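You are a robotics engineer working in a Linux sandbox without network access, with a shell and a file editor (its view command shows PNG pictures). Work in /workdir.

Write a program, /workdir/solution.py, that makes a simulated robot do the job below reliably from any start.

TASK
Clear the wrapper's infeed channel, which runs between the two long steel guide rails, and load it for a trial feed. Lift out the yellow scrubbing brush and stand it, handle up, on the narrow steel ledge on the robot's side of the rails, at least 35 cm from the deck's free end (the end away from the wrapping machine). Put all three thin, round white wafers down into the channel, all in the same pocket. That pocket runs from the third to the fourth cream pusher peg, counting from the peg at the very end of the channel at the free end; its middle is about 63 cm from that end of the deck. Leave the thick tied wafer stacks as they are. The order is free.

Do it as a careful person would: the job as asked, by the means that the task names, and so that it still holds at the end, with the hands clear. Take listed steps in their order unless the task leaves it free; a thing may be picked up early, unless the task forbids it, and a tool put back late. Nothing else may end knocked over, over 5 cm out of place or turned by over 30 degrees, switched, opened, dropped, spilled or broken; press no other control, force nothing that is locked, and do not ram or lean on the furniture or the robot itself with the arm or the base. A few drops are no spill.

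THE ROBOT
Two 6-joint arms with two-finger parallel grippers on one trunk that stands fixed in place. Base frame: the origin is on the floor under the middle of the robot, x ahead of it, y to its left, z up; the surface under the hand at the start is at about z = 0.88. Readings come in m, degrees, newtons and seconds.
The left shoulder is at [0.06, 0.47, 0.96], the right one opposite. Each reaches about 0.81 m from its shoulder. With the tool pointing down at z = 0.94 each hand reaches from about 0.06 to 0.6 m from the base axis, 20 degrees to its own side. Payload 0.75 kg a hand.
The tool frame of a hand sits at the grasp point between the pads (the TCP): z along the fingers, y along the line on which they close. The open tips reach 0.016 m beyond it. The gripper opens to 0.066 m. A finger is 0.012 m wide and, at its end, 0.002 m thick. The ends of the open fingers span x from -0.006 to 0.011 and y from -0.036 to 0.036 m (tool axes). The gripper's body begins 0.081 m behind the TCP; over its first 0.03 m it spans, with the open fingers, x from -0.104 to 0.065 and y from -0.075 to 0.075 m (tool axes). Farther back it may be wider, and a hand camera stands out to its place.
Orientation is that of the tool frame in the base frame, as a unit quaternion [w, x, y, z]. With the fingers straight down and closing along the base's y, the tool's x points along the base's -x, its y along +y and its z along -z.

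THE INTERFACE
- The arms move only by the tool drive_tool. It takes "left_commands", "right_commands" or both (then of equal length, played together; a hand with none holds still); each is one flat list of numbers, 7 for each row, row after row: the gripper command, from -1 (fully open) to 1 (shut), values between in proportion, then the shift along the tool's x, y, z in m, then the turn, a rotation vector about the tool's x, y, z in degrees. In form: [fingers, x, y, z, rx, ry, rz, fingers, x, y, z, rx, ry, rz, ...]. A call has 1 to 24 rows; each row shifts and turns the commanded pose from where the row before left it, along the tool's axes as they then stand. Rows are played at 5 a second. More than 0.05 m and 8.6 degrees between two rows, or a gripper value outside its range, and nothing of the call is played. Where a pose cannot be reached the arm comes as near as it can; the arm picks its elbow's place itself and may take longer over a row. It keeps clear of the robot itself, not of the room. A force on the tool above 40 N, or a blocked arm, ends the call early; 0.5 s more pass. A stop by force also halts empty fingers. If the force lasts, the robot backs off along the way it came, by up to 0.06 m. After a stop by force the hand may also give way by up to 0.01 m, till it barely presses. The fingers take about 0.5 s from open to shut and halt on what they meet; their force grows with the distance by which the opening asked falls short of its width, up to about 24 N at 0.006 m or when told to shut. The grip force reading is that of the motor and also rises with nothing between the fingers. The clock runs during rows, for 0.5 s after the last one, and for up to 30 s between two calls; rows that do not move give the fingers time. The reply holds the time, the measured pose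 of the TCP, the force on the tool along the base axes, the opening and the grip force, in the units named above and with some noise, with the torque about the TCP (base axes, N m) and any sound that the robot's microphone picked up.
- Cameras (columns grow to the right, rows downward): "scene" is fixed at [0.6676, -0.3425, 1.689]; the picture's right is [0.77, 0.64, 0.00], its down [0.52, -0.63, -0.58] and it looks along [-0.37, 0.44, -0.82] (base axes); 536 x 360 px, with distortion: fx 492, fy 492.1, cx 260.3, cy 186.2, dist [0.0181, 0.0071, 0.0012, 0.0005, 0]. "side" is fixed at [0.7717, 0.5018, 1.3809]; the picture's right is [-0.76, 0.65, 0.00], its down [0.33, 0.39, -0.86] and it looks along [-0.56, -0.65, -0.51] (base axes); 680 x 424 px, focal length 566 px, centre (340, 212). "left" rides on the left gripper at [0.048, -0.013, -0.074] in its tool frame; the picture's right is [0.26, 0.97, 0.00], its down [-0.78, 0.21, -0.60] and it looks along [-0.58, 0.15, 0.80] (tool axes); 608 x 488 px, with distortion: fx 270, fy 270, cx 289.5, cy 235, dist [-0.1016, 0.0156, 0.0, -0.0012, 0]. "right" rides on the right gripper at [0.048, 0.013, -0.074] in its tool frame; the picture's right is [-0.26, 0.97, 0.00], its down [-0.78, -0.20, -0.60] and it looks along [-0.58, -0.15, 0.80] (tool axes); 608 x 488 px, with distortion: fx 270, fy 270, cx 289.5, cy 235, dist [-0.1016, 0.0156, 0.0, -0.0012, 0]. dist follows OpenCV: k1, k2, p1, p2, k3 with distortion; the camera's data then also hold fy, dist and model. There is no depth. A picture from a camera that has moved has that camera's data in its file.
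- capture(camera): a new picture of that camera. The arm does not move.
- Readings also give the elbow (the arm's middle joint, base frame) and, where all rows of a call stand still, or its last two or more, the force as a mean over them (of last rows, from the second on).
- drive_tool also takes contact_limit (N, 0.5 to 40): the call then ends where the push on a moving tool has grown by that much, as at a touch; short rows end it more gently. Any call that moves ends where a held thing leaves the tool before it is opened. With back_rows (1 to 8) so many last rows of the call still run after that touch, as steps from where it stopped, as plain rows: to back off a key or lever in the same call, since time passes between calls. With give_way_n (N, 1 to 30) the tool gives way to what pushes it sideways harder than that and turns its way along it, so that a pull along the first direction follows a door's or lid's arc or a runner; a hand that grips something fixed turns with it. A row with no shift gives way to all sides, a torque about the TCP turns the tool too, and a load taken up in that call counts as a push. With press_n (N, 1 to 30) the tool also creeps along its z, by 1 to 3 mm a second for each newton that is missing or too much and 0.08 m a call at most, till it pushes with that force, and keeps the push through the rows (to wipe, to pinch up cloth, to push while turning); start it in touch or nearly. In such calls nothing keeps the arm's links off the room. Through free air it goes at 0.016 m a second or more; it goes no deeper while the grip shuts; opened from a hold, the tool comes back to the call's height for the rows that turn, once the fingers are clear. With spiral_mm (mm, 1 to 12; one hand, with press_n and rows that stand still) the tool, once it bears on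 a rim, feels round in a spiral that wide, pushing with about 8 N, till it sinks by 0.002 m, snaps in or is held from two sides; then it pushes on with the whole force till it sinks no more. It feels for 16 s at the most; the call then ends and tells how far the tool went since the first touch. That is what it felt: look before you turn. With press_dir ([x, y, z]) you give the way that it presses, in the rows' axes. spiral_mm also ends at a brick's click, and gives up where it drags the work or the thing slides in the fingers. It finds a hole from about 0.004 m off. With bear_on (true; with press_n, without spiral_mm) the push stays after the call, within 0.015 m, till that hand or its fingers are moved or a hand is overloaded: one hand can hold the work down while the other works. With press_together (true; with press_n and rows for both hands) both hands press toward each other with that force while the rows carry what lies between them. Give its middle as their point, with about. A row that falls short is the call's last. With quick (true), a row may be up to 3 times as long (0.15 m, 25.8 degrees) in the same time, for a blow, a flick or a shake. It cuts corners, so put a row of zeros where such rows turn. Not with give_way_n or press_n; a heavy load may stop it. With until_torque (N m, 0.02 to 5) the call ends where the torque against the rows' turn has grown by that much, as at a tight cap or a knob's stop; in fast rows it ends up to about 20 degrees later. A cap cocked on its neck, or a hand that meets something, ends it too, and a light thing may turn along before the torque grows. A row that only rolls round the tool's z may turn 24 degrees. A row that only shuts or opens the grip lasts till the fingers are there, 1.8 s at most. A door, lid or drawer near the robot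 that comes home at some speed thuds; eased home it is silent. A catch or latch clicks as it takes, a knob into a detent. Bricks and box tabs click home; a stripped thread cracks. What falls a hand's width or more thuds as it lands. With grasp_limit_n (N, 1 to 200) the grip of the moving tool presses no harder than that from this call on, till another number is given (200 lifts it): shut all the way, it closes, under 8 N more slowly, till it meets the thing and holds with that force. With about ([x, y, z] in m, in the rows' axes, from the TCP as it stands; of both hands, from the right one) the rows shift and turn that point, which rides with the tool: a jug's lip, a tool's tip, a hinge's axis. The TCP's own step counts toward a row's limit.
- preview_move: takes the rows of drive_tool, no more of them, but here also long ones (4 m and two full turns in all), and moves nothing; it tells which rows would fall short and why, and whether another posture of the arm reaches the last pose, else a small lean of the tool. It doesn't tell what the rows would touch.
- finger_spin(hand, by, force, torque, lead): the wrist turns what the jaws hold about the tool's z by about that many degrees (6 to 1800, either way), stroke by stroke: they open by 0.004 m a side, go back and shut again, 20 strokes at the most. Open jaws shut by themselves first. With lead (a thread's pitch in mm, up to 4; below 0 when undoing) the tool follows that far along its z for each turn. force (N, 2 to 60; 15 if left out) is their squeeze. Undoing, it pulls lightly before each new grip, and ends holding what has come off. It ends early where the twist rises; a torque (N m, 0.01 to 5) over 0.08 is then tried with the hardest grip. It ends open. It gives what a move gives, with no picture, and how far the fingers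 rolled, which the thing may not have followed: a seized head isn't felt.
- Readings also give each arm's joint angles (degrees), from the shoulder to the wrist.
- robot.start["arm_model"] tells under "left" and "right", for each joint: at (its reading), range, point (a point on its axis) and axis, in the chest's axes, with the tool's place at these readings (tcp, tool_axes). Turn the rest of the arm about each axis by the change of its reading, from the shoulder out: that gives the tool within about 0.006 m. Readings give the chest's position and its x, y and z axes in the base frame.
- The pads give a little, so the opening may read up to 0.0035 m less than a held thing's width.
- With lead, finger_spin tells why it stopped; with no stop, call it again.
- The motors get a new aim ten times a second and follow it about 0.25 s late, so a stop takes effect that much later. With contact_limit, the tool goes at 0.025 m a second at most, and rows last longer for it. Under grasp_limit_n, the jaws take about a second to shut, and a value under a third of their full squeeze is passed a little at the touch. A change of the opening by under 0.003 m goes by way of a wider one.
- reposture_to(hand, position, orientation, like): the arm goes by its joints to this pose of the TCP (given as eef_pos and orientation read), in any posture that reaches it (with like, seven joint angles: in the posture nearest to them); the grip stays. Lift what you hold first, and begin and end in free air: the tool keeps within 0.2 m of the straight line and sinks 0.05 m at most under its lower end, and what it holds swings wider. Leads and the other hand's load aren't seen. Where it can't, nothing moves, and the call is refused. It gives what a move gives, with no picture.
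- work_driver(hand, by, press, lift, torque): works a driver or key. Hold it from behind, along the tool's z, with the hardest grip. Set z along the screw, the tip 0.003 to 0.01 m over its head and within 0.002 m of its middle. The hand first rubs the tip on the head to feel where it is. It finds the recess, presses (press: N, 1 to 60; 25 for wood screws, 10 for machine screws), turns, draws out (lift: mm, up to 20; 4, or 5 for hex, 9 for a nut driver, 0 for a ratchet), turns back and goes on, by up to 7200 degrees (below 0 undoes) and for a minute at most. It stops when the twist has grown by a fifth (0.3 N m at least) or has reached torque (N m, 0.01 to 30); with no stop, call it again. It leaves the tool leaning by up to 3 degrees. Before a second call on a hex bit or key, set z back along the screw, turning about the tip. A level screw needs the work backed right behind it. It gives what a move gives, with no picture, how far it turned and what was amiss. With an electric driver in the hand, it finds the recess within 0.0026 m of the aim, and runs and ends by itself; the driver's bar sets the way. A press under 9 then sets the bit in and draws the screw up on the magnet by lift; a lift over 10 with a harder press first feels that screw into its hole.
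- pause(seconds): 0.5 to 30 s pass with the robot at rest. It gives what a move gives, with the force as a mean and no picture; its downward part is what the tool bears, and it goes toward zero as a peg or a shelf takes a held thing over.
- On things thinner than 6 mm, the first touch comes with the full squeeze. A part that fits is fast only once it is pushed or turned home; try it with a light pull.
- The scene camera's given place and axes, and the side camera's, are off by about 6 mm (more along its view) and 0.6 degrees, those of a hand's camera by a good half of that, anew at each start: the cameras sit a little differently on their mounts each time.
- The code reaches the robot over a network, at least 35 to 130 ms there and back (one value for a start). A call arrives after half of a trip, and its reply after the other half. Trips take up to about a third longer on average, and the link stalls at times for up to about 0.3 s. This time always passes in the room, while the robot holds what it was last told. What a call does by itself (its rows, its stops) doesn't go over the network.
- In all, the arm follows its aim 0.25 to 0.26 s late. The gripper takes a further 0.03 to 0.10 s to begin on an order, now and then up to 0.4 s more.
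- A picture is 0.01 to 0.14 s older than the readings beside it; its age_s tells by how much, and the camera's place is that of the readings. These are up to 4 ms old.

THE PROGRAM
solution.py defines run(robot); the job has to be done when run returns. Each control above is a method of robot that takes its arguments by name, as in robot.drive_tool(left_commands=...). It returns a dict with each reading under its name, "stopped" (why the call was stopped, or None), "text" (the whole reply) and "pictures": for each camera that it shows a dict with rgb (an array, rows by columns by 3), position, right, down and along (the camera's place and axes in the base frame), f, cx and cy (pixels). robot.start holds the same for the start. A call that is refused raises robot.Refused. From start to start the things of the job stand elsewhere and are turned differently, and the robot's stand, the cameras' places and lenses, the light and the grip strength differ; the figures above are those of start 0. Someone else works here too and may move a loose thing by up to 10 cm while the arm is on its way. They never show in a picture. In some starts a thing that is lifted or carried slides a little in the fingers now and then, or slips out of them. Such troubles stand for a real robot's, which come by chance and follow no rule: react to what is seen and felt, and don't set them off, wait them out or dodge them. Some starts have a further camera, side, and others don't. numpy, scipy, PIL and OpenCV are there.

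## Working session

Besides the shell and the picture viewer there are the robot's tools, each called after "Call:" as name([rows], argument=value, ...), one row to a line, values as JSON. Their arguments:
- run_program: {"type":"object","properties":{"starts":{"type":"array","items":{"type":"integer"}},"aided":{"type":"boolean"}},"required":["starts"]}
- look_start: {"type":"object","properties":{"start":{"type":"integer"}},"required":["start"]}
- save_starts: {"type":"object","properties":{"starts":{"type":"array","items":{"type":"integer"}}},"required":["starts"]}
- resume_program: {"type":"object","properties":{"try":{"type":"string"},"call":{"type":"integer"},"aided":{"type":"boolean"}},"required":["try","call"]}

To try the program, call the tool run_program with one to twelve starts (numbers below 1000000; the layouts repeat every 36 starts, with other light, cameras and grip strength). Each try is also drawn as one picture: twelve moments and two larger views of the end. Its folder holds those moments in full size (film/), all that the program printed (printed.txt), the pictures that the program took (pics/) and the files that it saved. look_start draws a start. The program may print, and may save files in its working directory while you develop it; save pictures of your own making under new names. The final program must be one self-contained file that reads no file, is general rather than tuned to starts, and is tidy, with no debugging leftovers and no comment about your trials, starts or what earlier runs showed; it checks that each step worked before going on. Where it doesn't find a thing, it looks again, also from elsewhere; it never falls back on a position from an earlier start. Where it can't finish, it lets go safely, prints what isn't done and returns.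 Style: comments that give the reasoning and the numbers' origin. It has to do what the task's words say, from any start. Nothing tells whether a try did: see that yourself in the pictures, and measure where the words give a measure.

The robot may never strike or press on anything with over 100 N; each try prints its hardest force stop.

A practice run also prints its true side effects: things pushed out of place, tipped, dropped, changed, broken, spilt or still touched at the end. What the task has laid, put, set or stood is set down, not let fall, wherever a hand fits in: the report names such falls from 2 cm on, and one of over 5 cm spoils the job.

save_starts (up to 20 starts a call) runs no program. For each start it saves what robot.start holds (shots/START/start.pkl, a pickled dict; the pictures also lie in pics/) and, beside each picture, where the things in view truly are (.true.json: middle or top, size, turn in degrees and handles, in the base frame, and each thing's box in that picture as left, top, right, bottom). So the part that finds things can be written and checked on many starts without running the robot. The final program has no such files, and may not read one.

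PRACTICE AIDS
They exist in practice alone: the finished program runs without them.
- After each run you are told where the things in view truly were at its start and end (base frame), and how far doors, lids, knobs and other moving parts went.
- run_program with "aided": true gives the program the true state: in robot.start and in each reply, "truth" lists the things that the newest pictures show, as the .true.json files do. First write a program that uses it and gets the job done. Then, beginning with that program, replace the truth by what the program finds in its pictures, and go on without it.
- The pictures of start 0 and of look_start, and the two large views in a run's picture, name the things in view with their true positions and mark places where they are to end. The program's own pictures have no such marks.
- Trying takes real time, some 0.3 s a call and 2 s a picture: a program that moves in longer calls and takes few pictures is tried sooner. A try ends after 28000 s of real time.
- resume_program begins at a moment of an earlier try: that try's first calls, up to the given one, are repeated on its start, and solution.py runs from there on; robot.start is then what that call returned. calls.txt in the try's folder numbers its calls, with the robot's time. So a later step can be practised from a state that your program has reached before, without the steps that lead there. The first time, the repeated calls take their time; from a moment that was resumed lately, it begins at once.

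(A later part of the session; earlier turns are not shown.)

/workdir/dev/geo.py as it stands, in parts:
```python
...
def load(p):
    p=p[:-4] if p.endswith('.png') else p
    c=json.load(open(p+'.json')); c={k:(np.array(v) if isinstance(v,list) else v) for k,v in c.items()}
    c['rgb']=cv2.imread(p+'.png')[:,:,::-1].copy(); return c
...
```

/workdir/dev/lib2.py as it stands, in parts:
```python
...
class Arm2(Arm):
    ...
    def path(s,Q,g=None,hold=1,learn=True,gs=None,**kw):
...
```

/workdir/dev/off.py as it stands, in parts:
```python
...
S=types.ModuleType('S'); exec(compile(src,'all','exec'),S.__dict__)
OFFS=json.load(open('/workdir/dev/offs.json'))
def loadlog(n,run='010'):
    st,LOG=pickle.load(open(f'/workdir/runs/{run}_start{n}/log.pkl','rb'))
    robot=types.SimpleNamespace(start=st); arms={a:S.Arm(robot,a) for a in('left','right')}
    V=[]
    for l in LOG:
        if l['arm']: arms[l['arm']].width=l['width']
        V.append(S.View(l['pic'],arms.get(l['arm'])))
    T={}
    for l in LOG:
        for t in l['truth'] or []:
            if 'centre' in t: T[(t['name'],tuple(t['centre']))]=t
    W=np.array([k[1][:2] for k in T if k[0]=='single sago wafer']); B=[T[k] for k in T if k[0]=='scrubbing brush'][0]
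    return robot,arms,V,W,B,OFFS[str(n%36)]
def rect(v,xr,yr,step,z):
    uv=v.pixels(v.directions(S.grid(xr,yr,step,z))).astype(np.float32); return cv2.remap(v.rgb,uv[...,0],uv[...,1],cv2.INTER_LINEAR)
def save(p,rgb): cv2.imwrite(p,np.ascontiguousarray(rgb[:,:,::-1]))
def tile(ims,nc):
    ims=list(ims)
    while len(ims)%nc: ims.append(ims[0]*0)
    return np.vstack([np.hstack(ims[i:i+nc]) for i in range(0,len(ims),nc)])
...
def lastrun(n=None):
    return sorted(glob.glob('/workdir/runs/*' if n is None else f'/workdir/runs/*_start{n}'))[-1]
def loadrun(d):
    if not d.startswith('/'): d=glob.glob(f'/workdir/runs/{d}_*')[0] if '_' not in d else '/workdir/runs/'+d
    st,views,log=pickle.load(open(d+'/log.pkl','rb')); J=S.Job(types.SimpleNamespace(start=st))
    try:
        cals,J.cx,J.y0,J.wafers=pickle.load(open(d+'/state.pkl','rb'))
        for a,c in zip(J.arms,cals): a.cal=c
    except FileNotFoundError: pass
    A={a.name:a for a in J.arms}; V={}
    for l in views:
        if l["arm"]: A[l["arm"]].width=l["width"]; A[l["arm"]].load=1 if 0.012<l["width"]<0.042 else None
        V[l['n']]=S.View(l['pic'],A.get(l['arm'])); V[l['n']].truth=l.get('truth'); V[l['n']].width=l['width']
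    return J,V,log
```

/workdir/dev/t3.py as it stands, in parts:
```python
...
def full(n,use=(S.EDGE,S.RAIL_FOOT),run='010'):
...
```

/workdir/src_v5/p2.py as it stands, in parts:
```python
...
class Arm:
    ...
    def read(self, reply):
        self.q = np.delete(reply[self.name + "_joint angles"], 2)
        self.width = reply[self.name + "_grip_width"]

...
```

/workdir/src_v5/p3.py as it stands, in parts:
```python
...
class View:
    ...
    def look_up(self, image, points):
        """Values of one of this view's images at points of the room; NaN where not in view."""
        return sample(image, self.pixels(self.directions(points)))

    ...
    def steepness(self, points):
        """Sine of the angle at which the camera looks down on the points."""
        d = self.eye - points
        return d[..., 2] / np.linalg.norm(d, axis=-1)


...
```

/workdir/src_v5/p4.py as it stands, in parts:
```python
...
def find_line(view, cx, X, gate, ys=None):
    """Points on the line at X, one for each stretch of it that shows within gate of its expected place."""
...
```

```bash
cd /workdir; cat src/p3.py
```

```text
# --------------------------------------------------------------------------
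# Pictures
# --------------------------------------------------------------------------

# Where the left hand's own fingers stand in its picture, open and shut, in
# pixels; the right hand's picture is the mirror image.
OPEN_FINGERS = [[(0, 168), (212, 140), (222, 175), (100, 450), (60, 488), (0, 488)],
                [(360, 200), (385, 185), (530, 285), (608, 290), (608, 488), (395, 488)]]
SHUT_FINGERS = [[(295, 170), (385, 232), (500, 238), (550, 288), (608, 400), (608, 488), (0, 488),
                 (0, 420), (55, 355), (70, 268), (122, 203), (235, 205)]]
# Outline of an open finger's end as its camera sees it, in tool axes.
FINGER_OUTLINE = np.array([[0.0126, 0.0475, -0.0076], [0.009, 0.033, 0.0164],
                           [-0.0012, 0.0329, 0.0164], [-0.0158, 0.0369, -0.0246]])
# The middle of the part of the picture that the fingers leave free, in tool axes (left hand).
FREE_AXIS = np.array([-0.2, 0.06, 0.98])


def picture_axes(picture):
    return np.column_stack([picture["right"], picture["down"], picture["along"]])


def sample(image, uv):
    """Values of a one-channel image at pixels uv; NaN outside it."""
    return map_coordinates(image, [uv[..., 1], uv[..., 0]], order=1, cval=np.nan)


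class View:
    """One picture. That of a hand camera takes its pose from the arm's latest calibration."""

    def __init__(self, picture, arm=None):
        self.arm = arm
        rgb = np.asarray(picture["rgb"], np.uint8)
        self.K = np.array([[picture["f"], 0, picture["cx"]],
                           [0, picture.get("fy", picture["f"]), picture["cy"]], [0, 0, 1]], float)
        self.dist = np.asarray(picture.get("dist", np.zeros(5)), float)
        self.eye, self.axes = np.asarray(picture["position"], float), picture_axes(picture)
        self.rgb = rgb
        hidden = np.zeros(rgb.shape[:2], np.uint8)
        if arm is not None:
            R = self.axes @ arm.eye_axes.T
            self.q = inverse(arm.side, self.eye - R @ arm.eye, R)
            for outline in OPEN_FINGERS if arm.width > OPENING / 2 else SHUT_FINGERS:
                cv2.fillPoly(hidden, [np.array(outline, np.int32)], 1)
            if arm.side < 0:
                hidden = hidden[:, np.clip(579 - np.arange(hidden.shape[1]), 0, None)]
            # A mount that is some millimetres off moves the fingers by this many pixels.
            hidden = cv2.dilate(np.ascontiguousarray(hidden), np.ones((29, 29), np.uint8))
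            self.refresh()
        # The weakest colour channel tells white from both steel and yellow. Cameras differ
        # in brightness, so it is scaled to the brightest that this camera has shown.
        white = rgb.min(axis=2)
        level = max(np.percentile(white, 99.7), 50.0)
        if arm is not None:
            level = arm.white_level = max(level, 0.9 * arm.white_level)
        self.white = np.where(hidden, np.nan, white / level).astype(np.float32)
        # Yellow has red and green alike and little blue, in the shade too: +1 on the brush, -1 off
        # it. Its highlights are paler, and its mirror images in the steel paler still.
        red, green, blue = np.moveaxis(rgb / level, 2, 0)
        strength = (green - blue - np.maximum(red - 1.45 * green, 0)) / (np.minimum(green, 0.7) + 0.01)
        yellow = np.where(red < 0.9 * green, -1, np.clip((strength - 0.3) / 0.1, -1, 1))
        # What is nearly black may be a finger in front of it, and so says nothing.
        self.yellow = np.where(rgb.max(axis=2) < 0.25 * level, 0, yellow).astype(np.float32)

    def yellow_rays(self):
        """Directions (camera's axes) and yellowness of every third pixel of every third row."""
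        rows, columns = np.nonzero(self.yellow[::3, ::3])
        xy = cv2.undistortPoints(3.0 * np.column_stack([columns, rows])[:, None], self.K, self.dist)[:, 0]
        rays = at_height(xy, 1.0).astype(np.float32)
        return rays / np.linalg.norm(rays, axis=1, keepdims=True), self.yellow[3 * rows, 3 * columns]

    def refresh(self):
        self.eye, self.axes = camera_pose(self.arm, self.q, self.arm.cal)

    def pixels(self, directions):
        """Pixels of directions in the camera's axes; far outside for those beside or behind it."""
        depth = np.maximum(directions[..., 2], 1e-6)
        x, y = directions[..., 0] / depth, directions[..., 1] / depth
        k1, k2, p1, p2, k3 = self.dist
        r2 = np.minimum(x * x + y * y, 4.0)
        radial = 1 + r2 * (k1 + r2 * (k2 + r2 * k3))
        u = x * radial + 2 * p1 * x * y + p2 * (r2 + 2 * x * x)
        v = y * radial + 2 * p2 * x * y + p1 * (r2 + 2 * y * y)
        uv = np.stack([u, v], -1) * np.diag(self.K)[:2] + self.K[:2, 2]
        return np.where(r2[..., None] < 4.0, uv, -10.0)

    def directions(self, points):
        return (points - self.eye) @ self.axes

    def look_up(self, image, points):
        """Values of one of this view's images at points of the room; NaN where not in view."""
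        return sample(image, self.pixels(self.directions(points)))

    def on_plane(self, directions, z):
        """Where directions in the camera's axes meet the level plane at height z."""
        rays = directions @ self.axes.T
        return self.eye + rays * ((z - self.eye[2]) / rays[..., 2])[..., None]

    def steepness(self, points):
        """Sine of the angle at which the camera looks down on the points."""
        d = self.eye - points
        return d[..., 2] / np.linalg.norm(d, axis=-1)


def camera_pose(arm, q, cal):
    p, R = arm.pose(q, cal)
    return p + R @ (arm.eye + cal[CAM_SHIFT]), R @ arm.eye_axes @ matrix(cal[CAM_TURN])


def grid(x_range, y_range, step, z):
    x, y = np.meshgrid(np.arange(*x_range, step), np.arange(*y_range, step), indexing="ij")
    return np.stack([x, y, np.full(x.shape, z)], -1)


def viewpoints(arm, target, distance, tilts):
    """Arm postures that show the target past the fingers: (joints, camera's place, tool axes)."""
    free = frame(FREE_AXIS * [1, arm.side, 1], [0, 1.0, 0])
    for tilt, heading, roll in itertools.product(tilts, range(0, 360, 30), range(0, 360, 30)):
        sight = aim(heading, 90 - tilt)
        R = frame(sight, aim(roll, 0)) @ free.T
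        eye = target - sight * distance
        q = arm.solve(eye - R @ arm.eye, R)
        if q is not None and abs(q[3]) < 110 and q[4] > 30:
            yield q, eye, R


def fit_mount(view):
    """Shift of a hand camera on its mount, from where its open fingers show in the picture."""
    arm = view.arm
    points, along = [], []
    for mirror in ([1, 1, 1], [1, -1, 1]):
        for a, b, count in zip(FINGER_OUTLINE, FINGER_OUTLINE[1:], (8, 3, 10)):
            for t in np.linspace(0.15, 0.85, count):
                points.append((a + (b - a) * t) * mirror)
                along.append((b - a) * mirror * mirror[1])
    points = np.array(points)

    def shown(p):
        return view.pixels((p - arm.eye) @ arm.eye_axes)

    tangent = shown(points + 0.01 * np.array(along)) - shown(points)
    outward = tangent[:, ::-1] * [-1, 1] / np.linalg.norm(tangent, axis=1, keepdims=True)
    # The fingers are nearly black, so their edge is best seen in the log of the brightness.
    image = cv2.GaussianBlur(np.log(view.rgb.max(axis=2) + 10.0), (0, 0), 0.8)
    shifts = np.array(list(itertools.product(np.arange(-0.012, 0.0121, 0.001), repeat=3)))
    uv = shown(points - shifts[:, None])
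    contrast = sample(image, uv + 2.5 * outward) - sample(image, uv - 2.5 * outward)
    shift = shifts[np.nan_to_num(np.clip(contrast, -0.3, 0.6)).mean(axis=1).argmax()]
    reach = np.arange(-4, 4.1, 0.5)
    for _ in range(2):
        uv = shown(points - shift)
        profile = sample(image, uv[:, None] + outward[:, None] * reach[:, None])
        rise = np.nan_to_num(profile[:, 2:] - profile[:, :-2])
        edge, sharp = uv + outward * reach[1:-1][rise.argmax(axis=1), None], rise.max(axis=1) > 0.15
        shift = least_squares(
            lambda t: np.r_[((shown(points - t) - edge) * outward).sum(axis=1) * sharp, t / 0.003],
            shift, loss="soft_l1", x_scale=1e-3).x
    return shift
```

Call:
run_program(starts=[271828,141421])

```text
start 271828: the program ran to its end; ended at 440 s after 271 calls; force stops 0; side effects: none; picture: runs/039_start271828/film.png
truly, at the start (base frame, m): scrubbing brush middle [0.55, 0.122, 0.922], turned 90.0 degrees; rear ledge top [0.355, 0.42, 0.88], turned 90.0 degrees; single sago wafer middle [0.384, 0.196, 0.882], turned 29.0 degrees; single sago wafer middle [0.38, 0.074, 0.882], turned -47.0 degrees; single sago wafer middle [0.311, -0.171, 0.882], turned 74.0 degrees; chain pusher middle [0.55, 0.235, 0.882], slid to -0.0 (shut -0.104, open 0.004); chain pusher middle [0.55, 0.02, 0.882], slid to -0.0 (shut -0.104, open 0.004); chain pusher middle [0.55, -0.195, 0.882], slid to -0.0 (shut -0.104, open 0.004); chain carrier middle [0.546, 0.138, 0.794], slid to 0.0 (shut -0.578, open 1.534); chain carrier middle [0.546, 0.235, 0.794], slid to 0.0 (shut -0.675, open 1.438); chain carrier middle [0.546, -0.077, 0.794], slid to 0.0 (shut -0.363, open 1.749); chain carrier middle [0.546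, 0.02, 0.794], slid to 0.0 (shut -0.46, open 1.653); chain pusher middle [0.55, 0.45, 0.882], slid to -0.0 (shut -0.104, open 0.004); chain carrier middle [0.546, 0.353, 0.794], slid to 0.0 (shut -0.793, open 1.32)
truly, at the end (base frame, m): scrubbing brush middle [0.385, 0.613, 0.922], turned 90.0 degrees; rear ledge top [0.355, 0.42, 0.88], turned 90.0 degrees; single sago wafer middle [0.551, 0.303, 0.882], turned -36.0 degrees; tail feed pocket top [0.55, 0.127, 0.88], turned 90.0 degrees; single sago wafer middle [0.552, 0.302, 0.891], turned -106.0 degrees; single sago wafer middle [0.55, 0.301, 0.887], turned 16.0 degrees; fanned tied wafer stack middle [0.55, 0.504, 0.916], turned 90.0 degrees; wafer crumb middle [0.452, 0.262, 0.926], turned 95.0 degrees; chain pusher middle [0.55, 0.45, 0.882], slid to -0.0 (shut -0.104, open 0.004); chain pusher middle [0.55, -0.409, 0.873], slid to -0.0 (shut -0.095, open 0.013); sliding guide rail middle [0.623, 0.487, 0.903], slid to 0.0 (shut 0.0, open 0.03)
truly, parts that move: chain pusher slides from -104 (shut) to 4 (open) mm: -0 at the start, -0 to -0 on the way, -0 at the end; chain carrier slides from -578 (shut) to 1534 (open) mm: 0 at the start, 0 to 0 on the way, 0 at the end; chain carrier slides from -675 (shut) to 1438 (open) mm: 0 at the start, 0 to 0 on the way, 0 at the end; chain carrier slides from -363 (shut) to 1749 (open) mm: 0 at the start, 0 to 0 on the way, 0 at the end; chain carrier slides from -460 (shut) to 1653 (open) mm: 0 at the start, 0 to 0 on the way, 0 at the end; chain carrier slides from -793 (shut) to 1320 (open) mm: 0 at the start, 0 to 0 on the way, 0 at the end; sliding guide rail slides from 0 (shut) to 30 (open) mm: 0 at the start, 0 to 0 on the way, 0 at the end; chain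 pusher slides from -95 (shut) to 13 (open) mm: -0 at the start, -0 to -0 on the way, -0 at the end
                                                                                                                                                                                                                                                                                                                                                                                                                                                                                                                                                                                                                                                                                                                                                                                                                                                                                                                                                                                                                                                                                                                                                                                                                                                                                                                                                                                                                                                                                                                                                                                                                                                                                                                                                                                                                                                                                                                                                                                                                                                                                                                                                                                                                                                                                                                                                                                            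                                                                                                                                                                                                      .

start 141421: the program ran to its end; ended at 707 s after 429 calls; force stops 2, the hardest at 40 N; side effects: none; picture: runs/039_start141421/film.png
truly, at the start (base frame, m): scrubbing brush middle [0.6, -0.228, 0.922], turned 90.0 degrees; rear ledge top [0.405, 0.07, 0.88], turned 90.0 degrees; single sago wafer middle [0.409, 0.067, 0.882], turned 20.0 degrees; single sago wafer middle [0.404, -0.154, 0.882], turned 12.0 degrees; single sago wafer middle [0.363, -0.257, 0.882], turned -168.0 degrees; medium tied wafer stack middle [0.4, 0.45, 0.917], turned 90.0 degrees; long tied wafer stack middle [0.4, 0.6, 0.917], turned 90.0 degrees; long tied wafer stack middle [0.6, 0.367, 0.916], turned 90.0 degrees; chain pusher middle [0.6, 0.53, 0.882], slid to -0.0 (shut -0.104, open 0.004); short tied wafer stack middle [0.6, 0.63, 0.916], turned 90.0 degrees; chain pusher middle [0.6, 0.315, 0.882], slid to -0.0 (shut -0.104, open 0.004); chain pusher middle [0.6, -0.33, 0.882], slid to -0.0 (shut -0.104, open 0.004); chain pusher middle [0.6, -0.115, 0.882], slid to -0.0 (shut -0.104, open 0.004); fanned tied wafer stack middle [0.6, 0.154, 0.916], turned 90.0 degrees; chain carrier middle [0.596, -0.33, 0.794], slid to 0.0 (shut -0.46, open 1.653); long tied wafer stack middle [0.78, 0.54, 0.917], turned 76.0 degrees
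truly, at the end (base frame, m): scrubbing brush middle [0.431, 0.033, 0.922], turned 89.0 degrees; rear ledge top [0.405, 0.07, 0.88], turned 90.0 degrees; single sago wafer middle [0.684, 0.116, 0.927], turned -85.0 degrees; tail feed pocket top [0.6, -0.223, 0.88], turned 90.0 degrees; single sago wafer middle [0.676, 0.185, 0.93], turned -42.0 degrees; single sago wafer middle [0.598, 0.164, 0.955], turned 18.0 degrees; medium tied wafer stack middle [0.4, 0.45, 0.917], turned 90.0 degrees; long tied wafer stack middle [0.4, 0.6, 0.917], turned 90.0 degrees; long tied wafer stack middle [0.6, 0.367, 0.916], turned 90.0 degrees; short tied wafer stack middle [0.6, 0.63, 0.916], turned 90.0 degrees; chain pusher middle [0.6, 0.53, 0.882], slid to -0.0 (shut -0.104, open 0.004); chain pusher middle [0.6, -0.546, 0.882], slid to -0.0 (shut -0.104, open 0.004)
truly, parts that move: chain pusher slides from -104 (shut) to 4 (open) mm: -0 at the start, -0 to -0 on the way, -0 at the end; chain carrier slides from -460 (shut) to 1653 (open) mm: 0 at the start, 0 to 0 on the way, 0 at the end; sliding guide rail slides from 0 (shut) to 30 (open) mm: 0 at the start, 0 to 0 on the way, 0 at the end; chain carrier slides from -890 (shut) to 1223 (open) mm: 0 at the start, -0.1 to 0 on the way, -0.1 at the end; chain carrier slides from -793 (shut) to 1320 (open) mm: 0 at the start, 0 to 0 on the way, 0 at the end; chain pusher slides from -4 (shut) to 104 (open) mm: -0 at the start, -0 to -0 on the way, -0 at the end; chain carrier slides from -363 (shut) to 1749 (open) mm: 0 at the start, 0 to 0 on the way, 0 at the end; chain carrier slides from -1008 (shut) to 1104 (open) mm: 0 at the start, 0 to 0 on the way, 0 at the end
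                                                                                                                                                                                                                                                                                                                                                                                                                                                                                                                                                                                                                                                                                                                                                                                                                                                                                                                                                                                                                                                                                                                                                                                                                                                                                                                                                                                                                                                                                                                                                                                                                                                                                                                                                                                                                                                                                                                                                                                                                                                                                                                                                                                                                                                                                                                                                                                                                                                                                                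                                                                                                  .
```

```bash
cd /workdir; cp solution_v5.py solution.py; for s in 271828 141421; do grep -m1 -A3 "cx y0" runs/039_start$s/printed.txt | cut -c1-200; done
cat > dev/t40.py <<'EOF'
from off import *
from scipy.ndimage import gaussian_filter1d, maximum_filter1d
d=sys.argv[1]
J,V,log=loadrun(d); n=int(d.split('start')[-1]); cxt,y0t=OFFS[str(n%36)]
nend=[int(l.split('#')[1].split()[0]) for l in open('/workdir/runs/'+d+'/printed.txt') if '>move_brush' in l][0]
views=[v for k,v in V.items() if k<=nend and v.arm is not None]
print(len(views),J.cx,J.y0,cxt,y0t)
ims=[]
for v in views:
    im=rect(v,(J.cx-0.36,J.cx+0.14),(-1.1,0.9),0.0025,S.DECK).copy()
    for y,c in ((y0t+S.FREE_END,(0,255,0)),(J.y0+S.FREE_END,(255,0,0))):
        k=int((y+1.1)/0.0025); im[:14,k-1:k+1]=c
    k=int((v.eye[1]+1.1)/0.0025); im[-14:,k-1:k+1]=(0,0,255)
    ims.append(im)
save(f'/workdir/dev/mos_{n}.png',tile(ims[-10:],2))
EOF
cd dev; python3 t40.py 039_start271828; python3 t40.py 039_start141421
```

```text
cx y0 0.5529704487575285 0.3390000000000007 wafers [[0.3837 0.0738],[0.3877 0.196 ],[ 0.315 -0.171]]
left [ 0.469  0.584 -0.393 -1.763 -1.945 -0.411 -0.153 -0.303 -0.038 -0.092  0.009  0.006 -0.002 -0.009 -0.006 -0.002  0.001]
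right [ 0.335  0.217 -0.101 -1.126  0.638 -0.412  0.033  0.167 -0.03  -0.243 -0.025 -0.001  0.     0.004  0.006  0.002  0.   ]
  63.4 #40 >move_brush
cx y0 0.6041680378690495 0.20300000000000057 wafers [[0.4137 0.0672],[ 0.3679 -0.2561],[ 0.4089 -0.1534]]
left [ 0.096  0.325 -0.033 -0.096 -2.523 -0.954  0.321 -0.064  0.125  0.105  0.047  0.002  0.    -0.003 -0.004 -0.002  0.002]
right [-0.203 -0.169  0.06   0.529 -0.164 -0.895  0.372  0.034  0.022  0.024  0.041 -0.003 -0.001  0.006  0.004  0.002  0.   ]
  59.2 #40 >move_brush
17 0.5529704487575285 0.3390000000000007 0.55 0.1275
17 0.6041680378690495 0.20300000000000057 0.6000000000000001 -0.2225
```

View /workdir/dev/mos_271828.png

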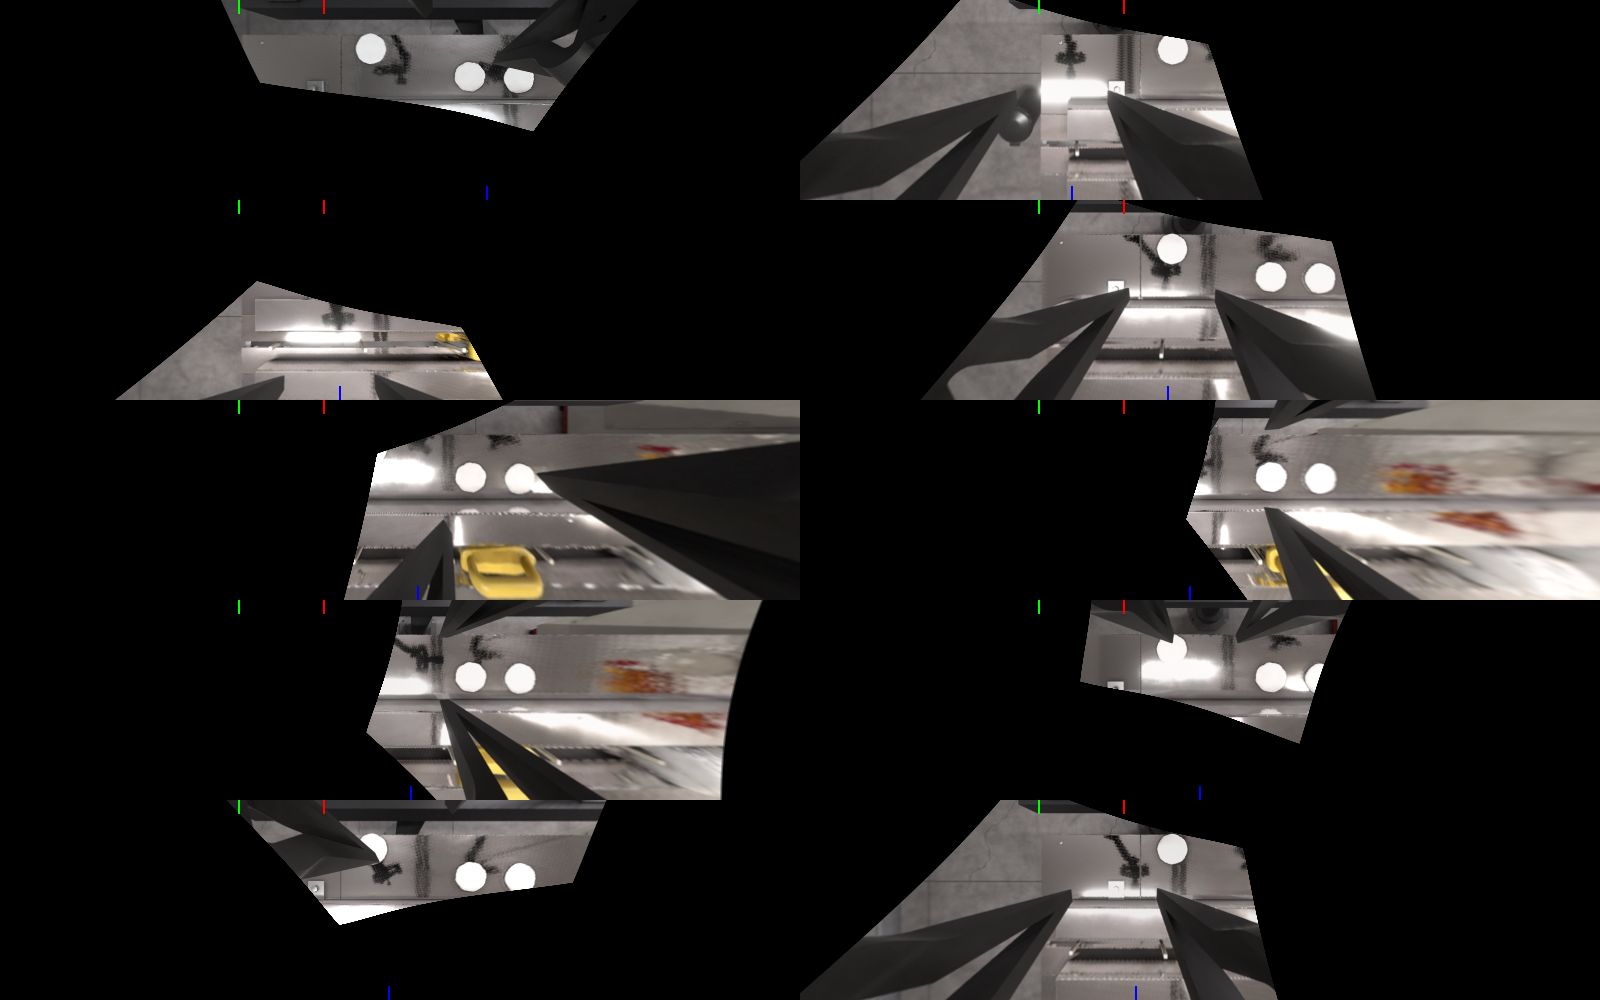

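View /workdir/dev/mos_141421.png

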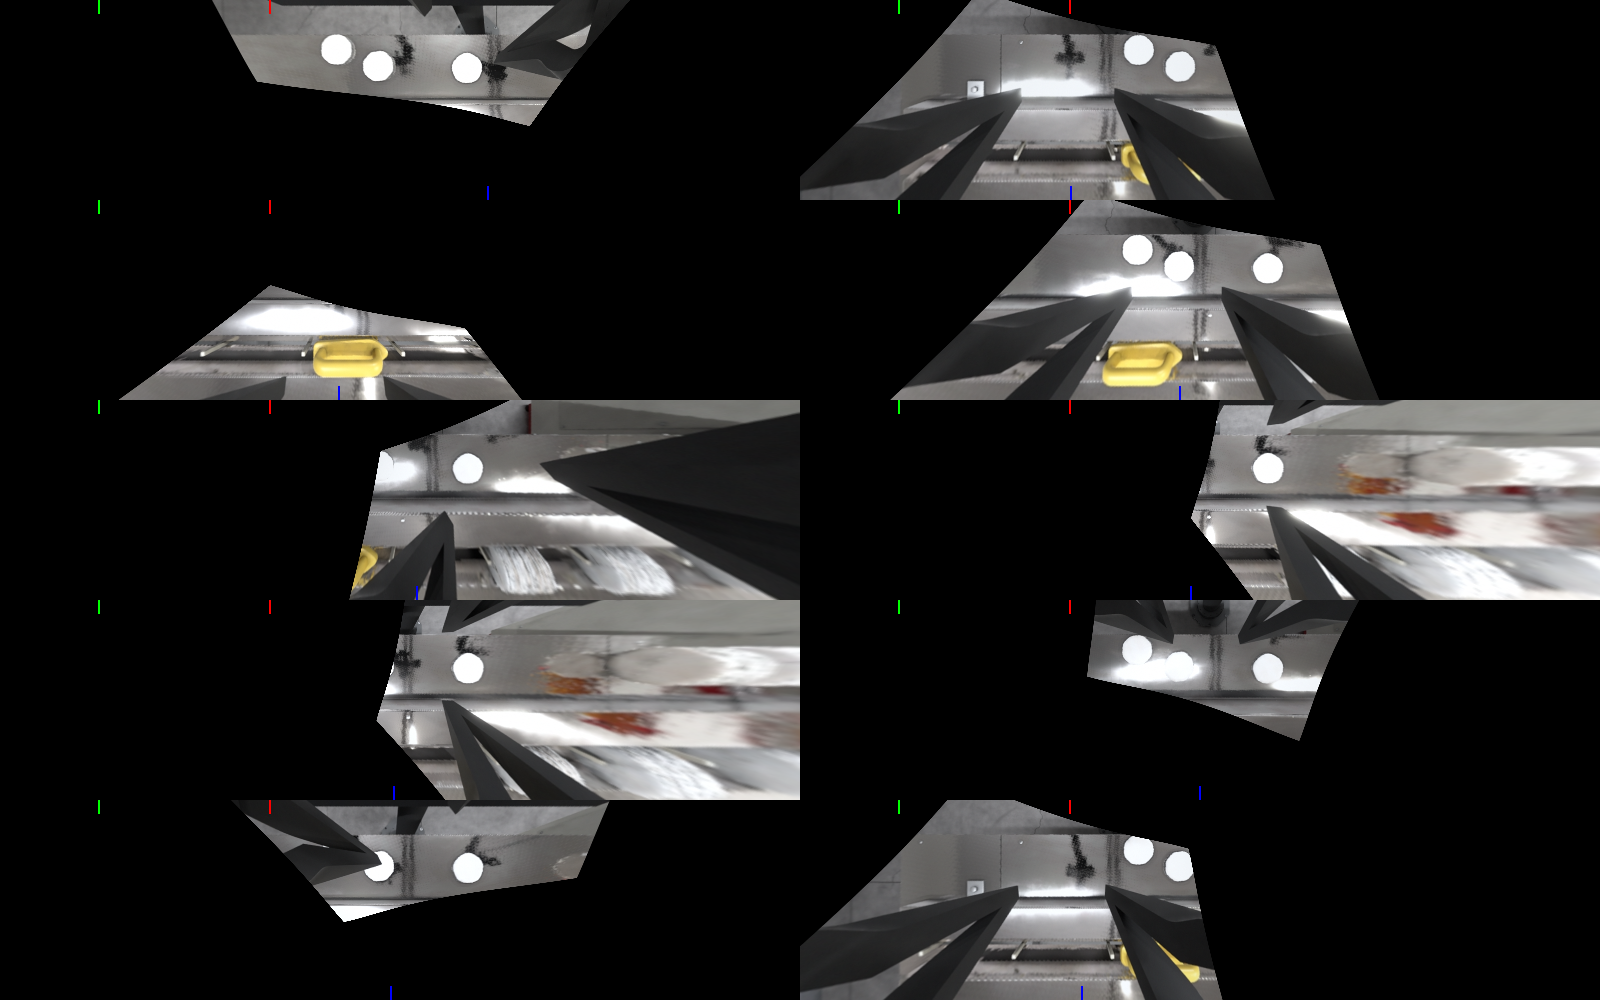

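```bash
cd /workdir/dev; cat > t41.py <<'EOF'
from off import *
import os
from multiprocessing import Pool
def one(d):
    try:
        J,V,log=loadrun(d)
        n=int(d.split('start')[-1]); cxt,y0t=OFFS[str(n%36)]
        L=[int(l.split('#')[1].split()[0]) for l in open(d+'/printed.txt') if '>move_brush' in l]
        if not L or J.cx is None or '>survey' not in open(d+'/printed.txt').read(): return None
        views=[v for k,v in V.items() if k<=L[0] and v.arm is not None]
        if len(views)<15: return None
        for v in views: v.arm.robot=None; v.truth=None
        pickle.dump((views,J.cx,J.y0,cxt,y0t),open('/tmp/sv/'+d.split('/')[-1]+'.pkl','wb'))
    except Exception as e: return d,repr(e)
    return d.split('/')[-1],len(views),round(J.y0-y0t,3)
os.makedirs('/tmp/sv',exist_ok=True)
sys.modules['S']=S
ds=[d for d in sorted(glob.glob('/workdir/runs/*')) if os.path.exists(d+'/log.pkl') and os.path.exists(d+'/state.pkl') and int(d.split('/')[-1][:3])>=12]
with Pool(os.cpu_count()) as p: R=[r for r in p.map(one,ds) if r]
print(os.cpu_count(),len(ds),len(R)); print([r for r in R if len(r)==2 or r[1]!=17 or abs(r[2])>0.02])
EOF
time python3 t41.py; ls /tmp/sv | wc -l; ls /tmp/sv | sed 's/.*start//' | sort -u | wc -l; du -sh /tmp/sv
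cat > t42.py <<'EOF'
from off import *
sys.modules['S']=S
fs={f.split('start')[-1]:f for f in sorted(glob.glob('/tmp/sv/*'))}; fs=list(fs.values())
ims=[]
for f in fs[int(sys.argv[1])::3][:24]:
    views,cx,y0,cxt,y0t=pickle.load(open(f,'rb')); e=y0t+S.FREE_END
    im=rect(views[-1],(cx-0.36,cx+0.14),(e-0.3,e+0.4999),0.002,S.DECK).copy(); im[:10,149:151]=(0,255,0)
    cv2.putText(im,'%s %.2f %.2f'%(f.split('start')[-1][:-4],cx,y0t),(2,244),0,0.45,(255,0,0),1); ims.append(im[:250,:400])
save('ends.png',tile(ims,4))
EOF
python3 t42.py 0
```

```text
2 120 120
[('012_start0', 19, np.float64(0.004)), ('013_start13', 21, np.float64(0.002)), ('013_start14', 23, np.float64(0.004)), ('013_start29', 19, np.float64(-0.0)), ('013_start34', 15, np.float64(-0.001)), ('013_start8', 21, np.float64(0.001)), ('015_start14', 23, np.float64(0.003)), ('017_start29', 19, np.float64(-0.0)), ('017_start34', 15, np.float64(0.003)), ('017_start8', 19, np.float64(0.002)), ('018_start34', 15, np.float64(0.003)), ('019_start29', 19, np.float64(-0.0)), ('019_start34', 15, np.float64(0.003)), ('019_start70', 15, np.float64(-0.0)), ('020_start0', 21, np.float64(0.004)), ('020_start12', 19, np.float64(0.006)), ('020_start6', 19, np.float64(-0.002)), ('021_start29', 21, np.float64(-0.0)), ('021_start34', 15, np.float64(0.002)), ('021_start41', 19, np.float64(-0.003)), ('021_start44', 19, np.float64(0.001)), ('021_start65', 19, np.float64(-0.005)), ('021_start8', 21, np.float64(0.002)), ('022_start13', 21, np.float64(-0.0)), ('025_start101', 19, np.float64(-0.002)), ('025_start6', 19, np.float64(-0.003)), ('025_start65', 19, np.float64(0.001)), ('026_start371', 21, np.float64(-0.004)), ('026_start381', 21, np.float64(0.002)), ('026_start384', 19, np.float64(0.001)), ('026_start386', 19, np.float64(-0.001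)), ('027_start574', 15, np.float64(0.001)), ('033_start745630', 15, np.float64(-0.001)), ('033_start825277', 21, np.float64(0.002)), ('033_start926167', 19, np.float64(0.001)), ('035_start131105', 19, np.float64(-0.001)), ('035_start195812', 19, np.float64(-0.0)), ('035_start301664', 19, np.float64(-0.001)), ('035_start71969', 19, np.float64(-0.004)), ('036_start776342', 19, np.float64(-0.001)), ('039_start141421', 17, np.float64(0.426)), ('039_start271828', 17, np.float64(0.212))]
120
79
6.5G	/tmp/sv
real	1m48.416s
user	2m53.453s
sys	0m13.588s
```

View /workdir/dev/ends.png

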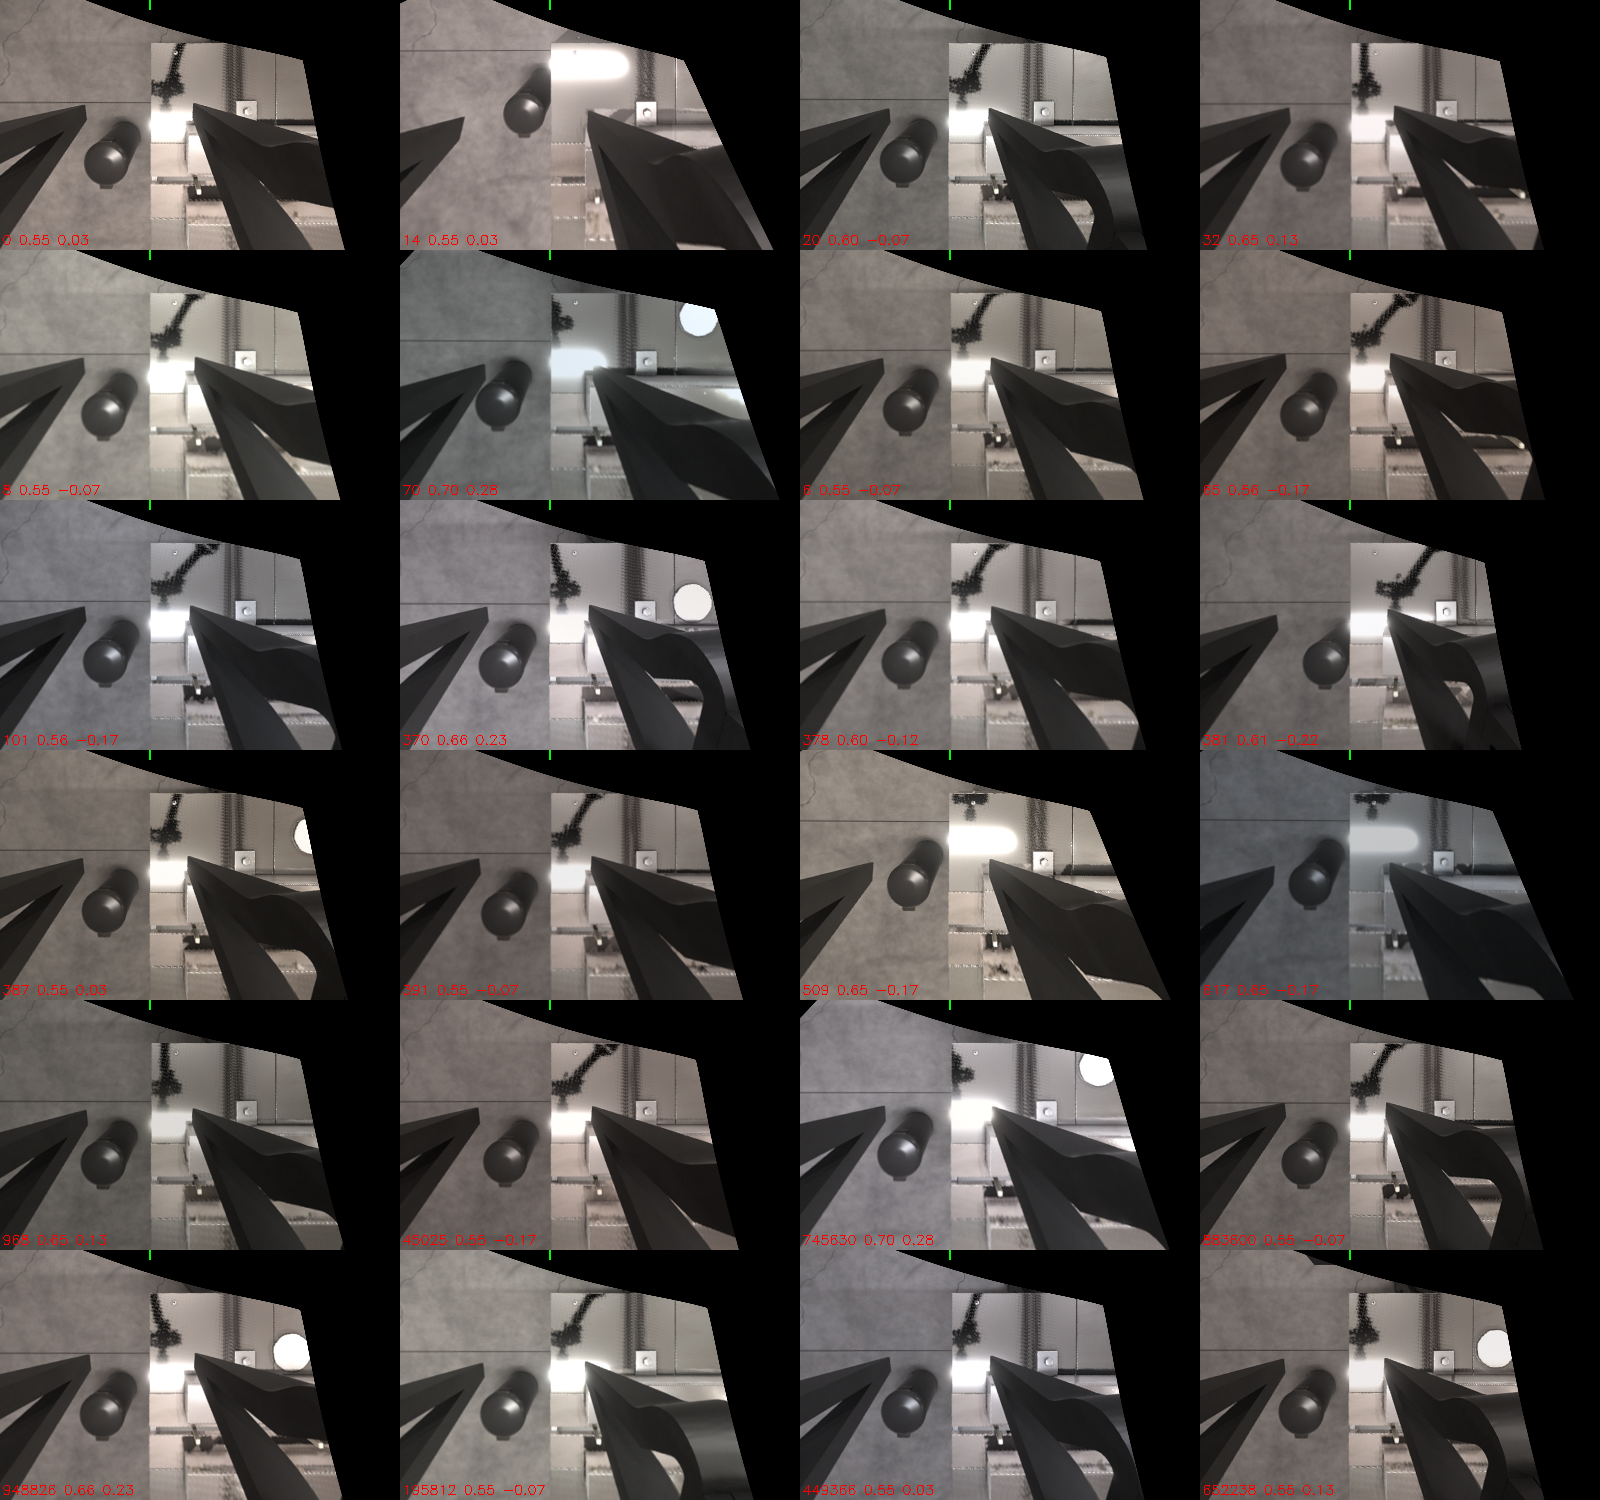

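```bash
cd /workdir/dev; df -h /tmp | tail -1; cat > t43.py <<'EOF'
from off import *
from multiprocessing import Pool
from scipy.ndimage import gaussian_filter1d
sys.modules['S']=S
fs={f.split('start')[-1]:f for f in sorted(glob.glob('/tmp/sv/*'))}; fs=list(fs.values())
ys=np.arange(-1.15,0.9,0.001); Xs=np.arange(-0.265,0.1,0.01)
def one(f):
    views,cx,y0,cxt,y0t=pickle.load(open(f,'rb')); out=[]
    for view in views:
        x,y=np.meshgrid(cx+np.linspace(-0.002,0.002,5),ys,indexing='ij'); P=np.stack([x,y,np.full(x.shape,S.RAIL_TOP-0.007)],-1)
        line=view.look_up(view.white,P).mean(axis=0); st=view.steepness(P[0])
        x,y=np.meshgrid(cx+Xs,ys,indexing='ij'); P=np.stack([x,y,np.full(x.shape,S.DECK)],-1)
        out.append(dict(line=line.astype('f4'),st=st.astype('f4'),strip=view.look_up(view.white,P).astype('f2'),st2=view.steepness(P[6]).astype('f4'),eye=view.eye,
           lines=[p[1] for X in (S.EDGE,S.RAIL_FOOT) for p in S.find_line(view,cx,X,0.003)]))
    return f.split('start')[-1][:-4],(cx,y0,y0t,out)
with Pool(2) as p: R=dict(p.map(one,fs))
pickle.dump(R,open('/tmp/feat.pkl','wb'))
EOF
time python3 t43.py
cat > t44.py <<'EOF'
from off import *
import warnings; warnings.simplefilter('ignore')
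from scipy.ndimage import gaussian_filter1d, maximum_filter1d
R=pickle.load(open('/tmp/feat.pkl','rb')); ys=np.arange(-1.15,0.9,0.001); Xs=np.arange(-0.265,0.1,0.01)
T={k:[] for k in 'narrow wide peg-1 peg0 peg1 peg2 peg3 peg4 beyond'.split()}; F={k:[] for k in T}
for n,(cx,y0,y0t,out) in R.items():
    pegs,nar,wide=np.zeros((3,len(ys))); lines=[]
    for o in out:
        line=gaussian_filter1d(o['line'],1.5); spot=np.nan_to_num(line-np.maximum(np.roll(line,9),np.roll(line,-9)))
        pegs+=np.clip(spot/0.2,0,1)*(o['st']>0.55)
        strip=np.log(o['strip'].astype('f4')+0.1); step=np.roll(strip,-4,axis=1)-np.roll(strip,4,axis=1); ok=o['st2']>0.55
        nar=np.maximum(nar,np.median(np.nan_to_num(step[:11]),axis=0)*ok)
        wide=np.maximum(wide,np.percentile(np.nan_to_num(step),35,axis=0)*ok)
        lines+=o['lines']
    pegs=gaussian_filter1d(maximum_filter1d(np.minimum(pegs,2),7),2); nar=maximum_filter1d(nar,15); wide=maximum_filter1d(wide,15)
    base=y0-round((y0-y0t)/0.215)*0.215
    for k in range(-3,4):
        c=base+k*0.215
        if not -0.45<c<0.5: continue
        D=T if k==0 else F
        if k<0: continue
        D['narrow'].append((np.interp(c+S.FREE_END,ys,nar),n,k)); D['wide'].append((np.interp(c+S.FREE_END,ys,wide),n,k))
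        for j in range(-1,5): D[f'peg{j}'].append((np.interp(c+(j-2.5)*0.215,ys,pegs),n,k))
        D['beyond'].append(((np.array(lines)<c+S.FREE_END-0.03).sum(),n,k))
for k in T:
    print(k,'true',np.percentile([a[0] for a in T[k]],[0,2,10,50,90,98,100]).round(2),'false',np.percentile([a[0] for a in F[k]],[0,2,10,50,90,98,100]).round(2))
f=lambda L:[(round(float(a),2),n,k) for a,n,k in L]
print('wide low true',f(sorted(T['wide'])[:6])); print('wide hi false',f(sorted(F['wide'])[-6:])); print('peg-1 low false',f(sorted(F['peg-1'])[:12]))
print('beyond low false',f(sorted(F['beyond'])[:12])); print('beyond hi true',f(sorted(T['beyond'])[-6:]))
EOF
time python3 t44.py
```

```text
/dev/vda        252G   21G   61G  26% /
narrow true [0.   0.09 0.16 0.25 0.39 0.45 0.67] false [0.   0.01 0.01 0.03 0.22 0.43 0.69]
wide true [0.   0.09 0.16 0.26 0.36 0.44 0.47] false [0.   0.   0.   0.   0.01 0.02 0.02]
peg-1 true [0.   0.   0.   0.   0.06 0.11 0.12] false [0.   0.   0.   0.25 2.   2.   2.  ]
peg0 true [0.   0.   0.   0.01 0.59 0.91 1.21] false [0.   0.   0.71 1.99 2.   2.   2.  ]
peg1 true [0.   0.   0.   1.99 2.   2.   2.  ] false [0.01 0.27 0.9  1.99 2.   2.   2.  ]
peg2 true [0.01 0.55 1.   1.99 2.   2.   2.  ] false [0.   0.01 0.35 1.   2.   2.   2.  ]
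peg3 true [0.98 0.98 1.   1.98 2.   2.   2.  ] false [0.   0.   0.02 0.72 1.43 1.97 2.  ]
peg4 true [0.   0.   0.24 0.84 1.46 1.91 1.96] false [0.   0.   0.   0.   0.87 1.78 2.  ]
beyond true [0. 0. 0. 0. 0. 0. 1.] false [ 0.    4.    6.9  13.   29.3  45.22 52.  ]
wide low true [(0.0, '141421', 0), (0.06, '14', 0), (0.12, '851', 0), (0.12, '271828', 0), (0.14, '8', 0), (0.14, '70', 0)]
wide hi false [(0.02, '374', 2), (0.02, '395', 2), (0.02, '304595', 2), (0.02, '948826', 1), (0.02, '70', 1), (0.02, '745630', 1)]
peg-1 low false [(0.0, '1001', 1), (0.0, '12', 1), (0.0, '141421', 1), (0.0, '144335', 1), (0.0, '17', 1), (0.0, '2', 2), (0.0, '20', 1), (0.0, '25', 1), (0.0, '26247', 1), (0.0, '266445', 1), (0.0, '3', 1), (0.0, '304595', 2)]
beyond low false [(0.0, '141421', 1), (3.0, '509', 1), (4.0, '5', 1), (4.0, '617', 1), (5.0, '1001', 1), (5.0, '141421', 2), (5.0, '271828', 1), (5.0, '45025', 1), (6.0, '0', 1), (6.0, '12', 1), (6.0, '25', 1), (6.0, '374', 1)]
beyond hi true [(0.0, '873330', 0), (0.0, '883600', 0), (0.0, '885820', 0), (0.0, '926167', 0), (0.0, '968', 0), (1.0, '948826', 0)]
real	0m7.768s
user	0m12.252s
sys	0m1.972s

real	0m2.479s
user	0m2.476s
sys	0m0.168s
```

```bash
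cd /workdir/dev; cat > t45.py <<'EOF'
from off import *
import warnings; warnings.simplefilter('ignore')
R=pickle.load(open('/tmp/feat.pkl','rb')); ys=np.arange(-1.15,0.9,0.001)
for name,pc,long in (('p35',35,0),('p35+long',35,1),('p45+long',45,1),('p25+long',25,1)):
    T,F=[],[]
    for n,(cx,y0,y0t,out) in R.items():
        wide=np.zeros(len(ys))
        for o in out:
            s=np.log(o['strip'].astype('f4')+0.1); step=np.roll(s,-4,axis=1)-np.roll(s,4,axis=1)
            if long: step=np.minimum(step,np.roll(s,-12,axis=1)-np.roll(s,12,axis=1))
            wide=np.maximum(wide,np.percentile(np.nan_to_num(step),pc,axis=0)*(o['st2']>0.55))
        d=ys-(y0t+S.FREE_END); T.append((round(float(wide[abs(d)<0.012].max()),3),n))
        w=np.where((abs(d)>0.02)&(ys<0),wide,0); F.append((round(float(w.max()),3),n,round(float(d[w.argmax()]),3)))
    print(name,'\n true low',sorted(T)[:7],'\n other hi',sorted(F)[-6:])
EOF
python3 t45.py
```

```text
p35 
 true low [(0.0, '141421'), (0.058, '14'), (0.123, '271828'), (0.123, '851'), (0.138, '8'), (0.14, '70'), (0.143, '574')] 
 other hi [(0.104, '386', 0.377), (0.104, '391', 0.648), (0.115, '779959', 0.546), (0.121, '304595', 0.545), (0.128, '29', 0.676), (0.13, '144335', 0.686)]
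p35+long 
 true low [(0.0, '141421'), (0.047, '14'), (0.089, '851'), (0.102, '271828'), (0.115, '70'), (0.116, '776342'), (0.129, '574')] 
 other hi [(0.047, '391', 0.648), (0.048, '363', 0.366), (0.051, '144335', 0.635), (0.051, '271828', 0.453), (0.053, '29', 0.702), (0.061, '131105', 0.703)]
p45+long 
 true low [(0.0, '141421'), (0.093, '14'), (0.136, '851'), (0.141, '271828'), (0.155, '574'), (0.181, '8'), (0.183, '560080')] 
 other hi [(0.134, '17', 0.365), (0.134, '363', 0.366), (0.136, '65', 0.739), (0.147, '391', 0.648), (0.15, '301664', 0.413), (0.172, '144335', 0.686)]
p25+long 
 true low [(0.0, '141421'), (0.01, '776342'), (0.021, '851'), (0.027, '14'), (0.035, '70'), (0.037, '745630'), (0.042, '574')] 
 other hi [(0.01, '8', 0.274), (0.015, '101', 0.697), (0.017, '271828', 0.454), (0.017, '29', 0.702), (0.019, '433735', 0.253), (0.031, '131105', 0.704)]
```

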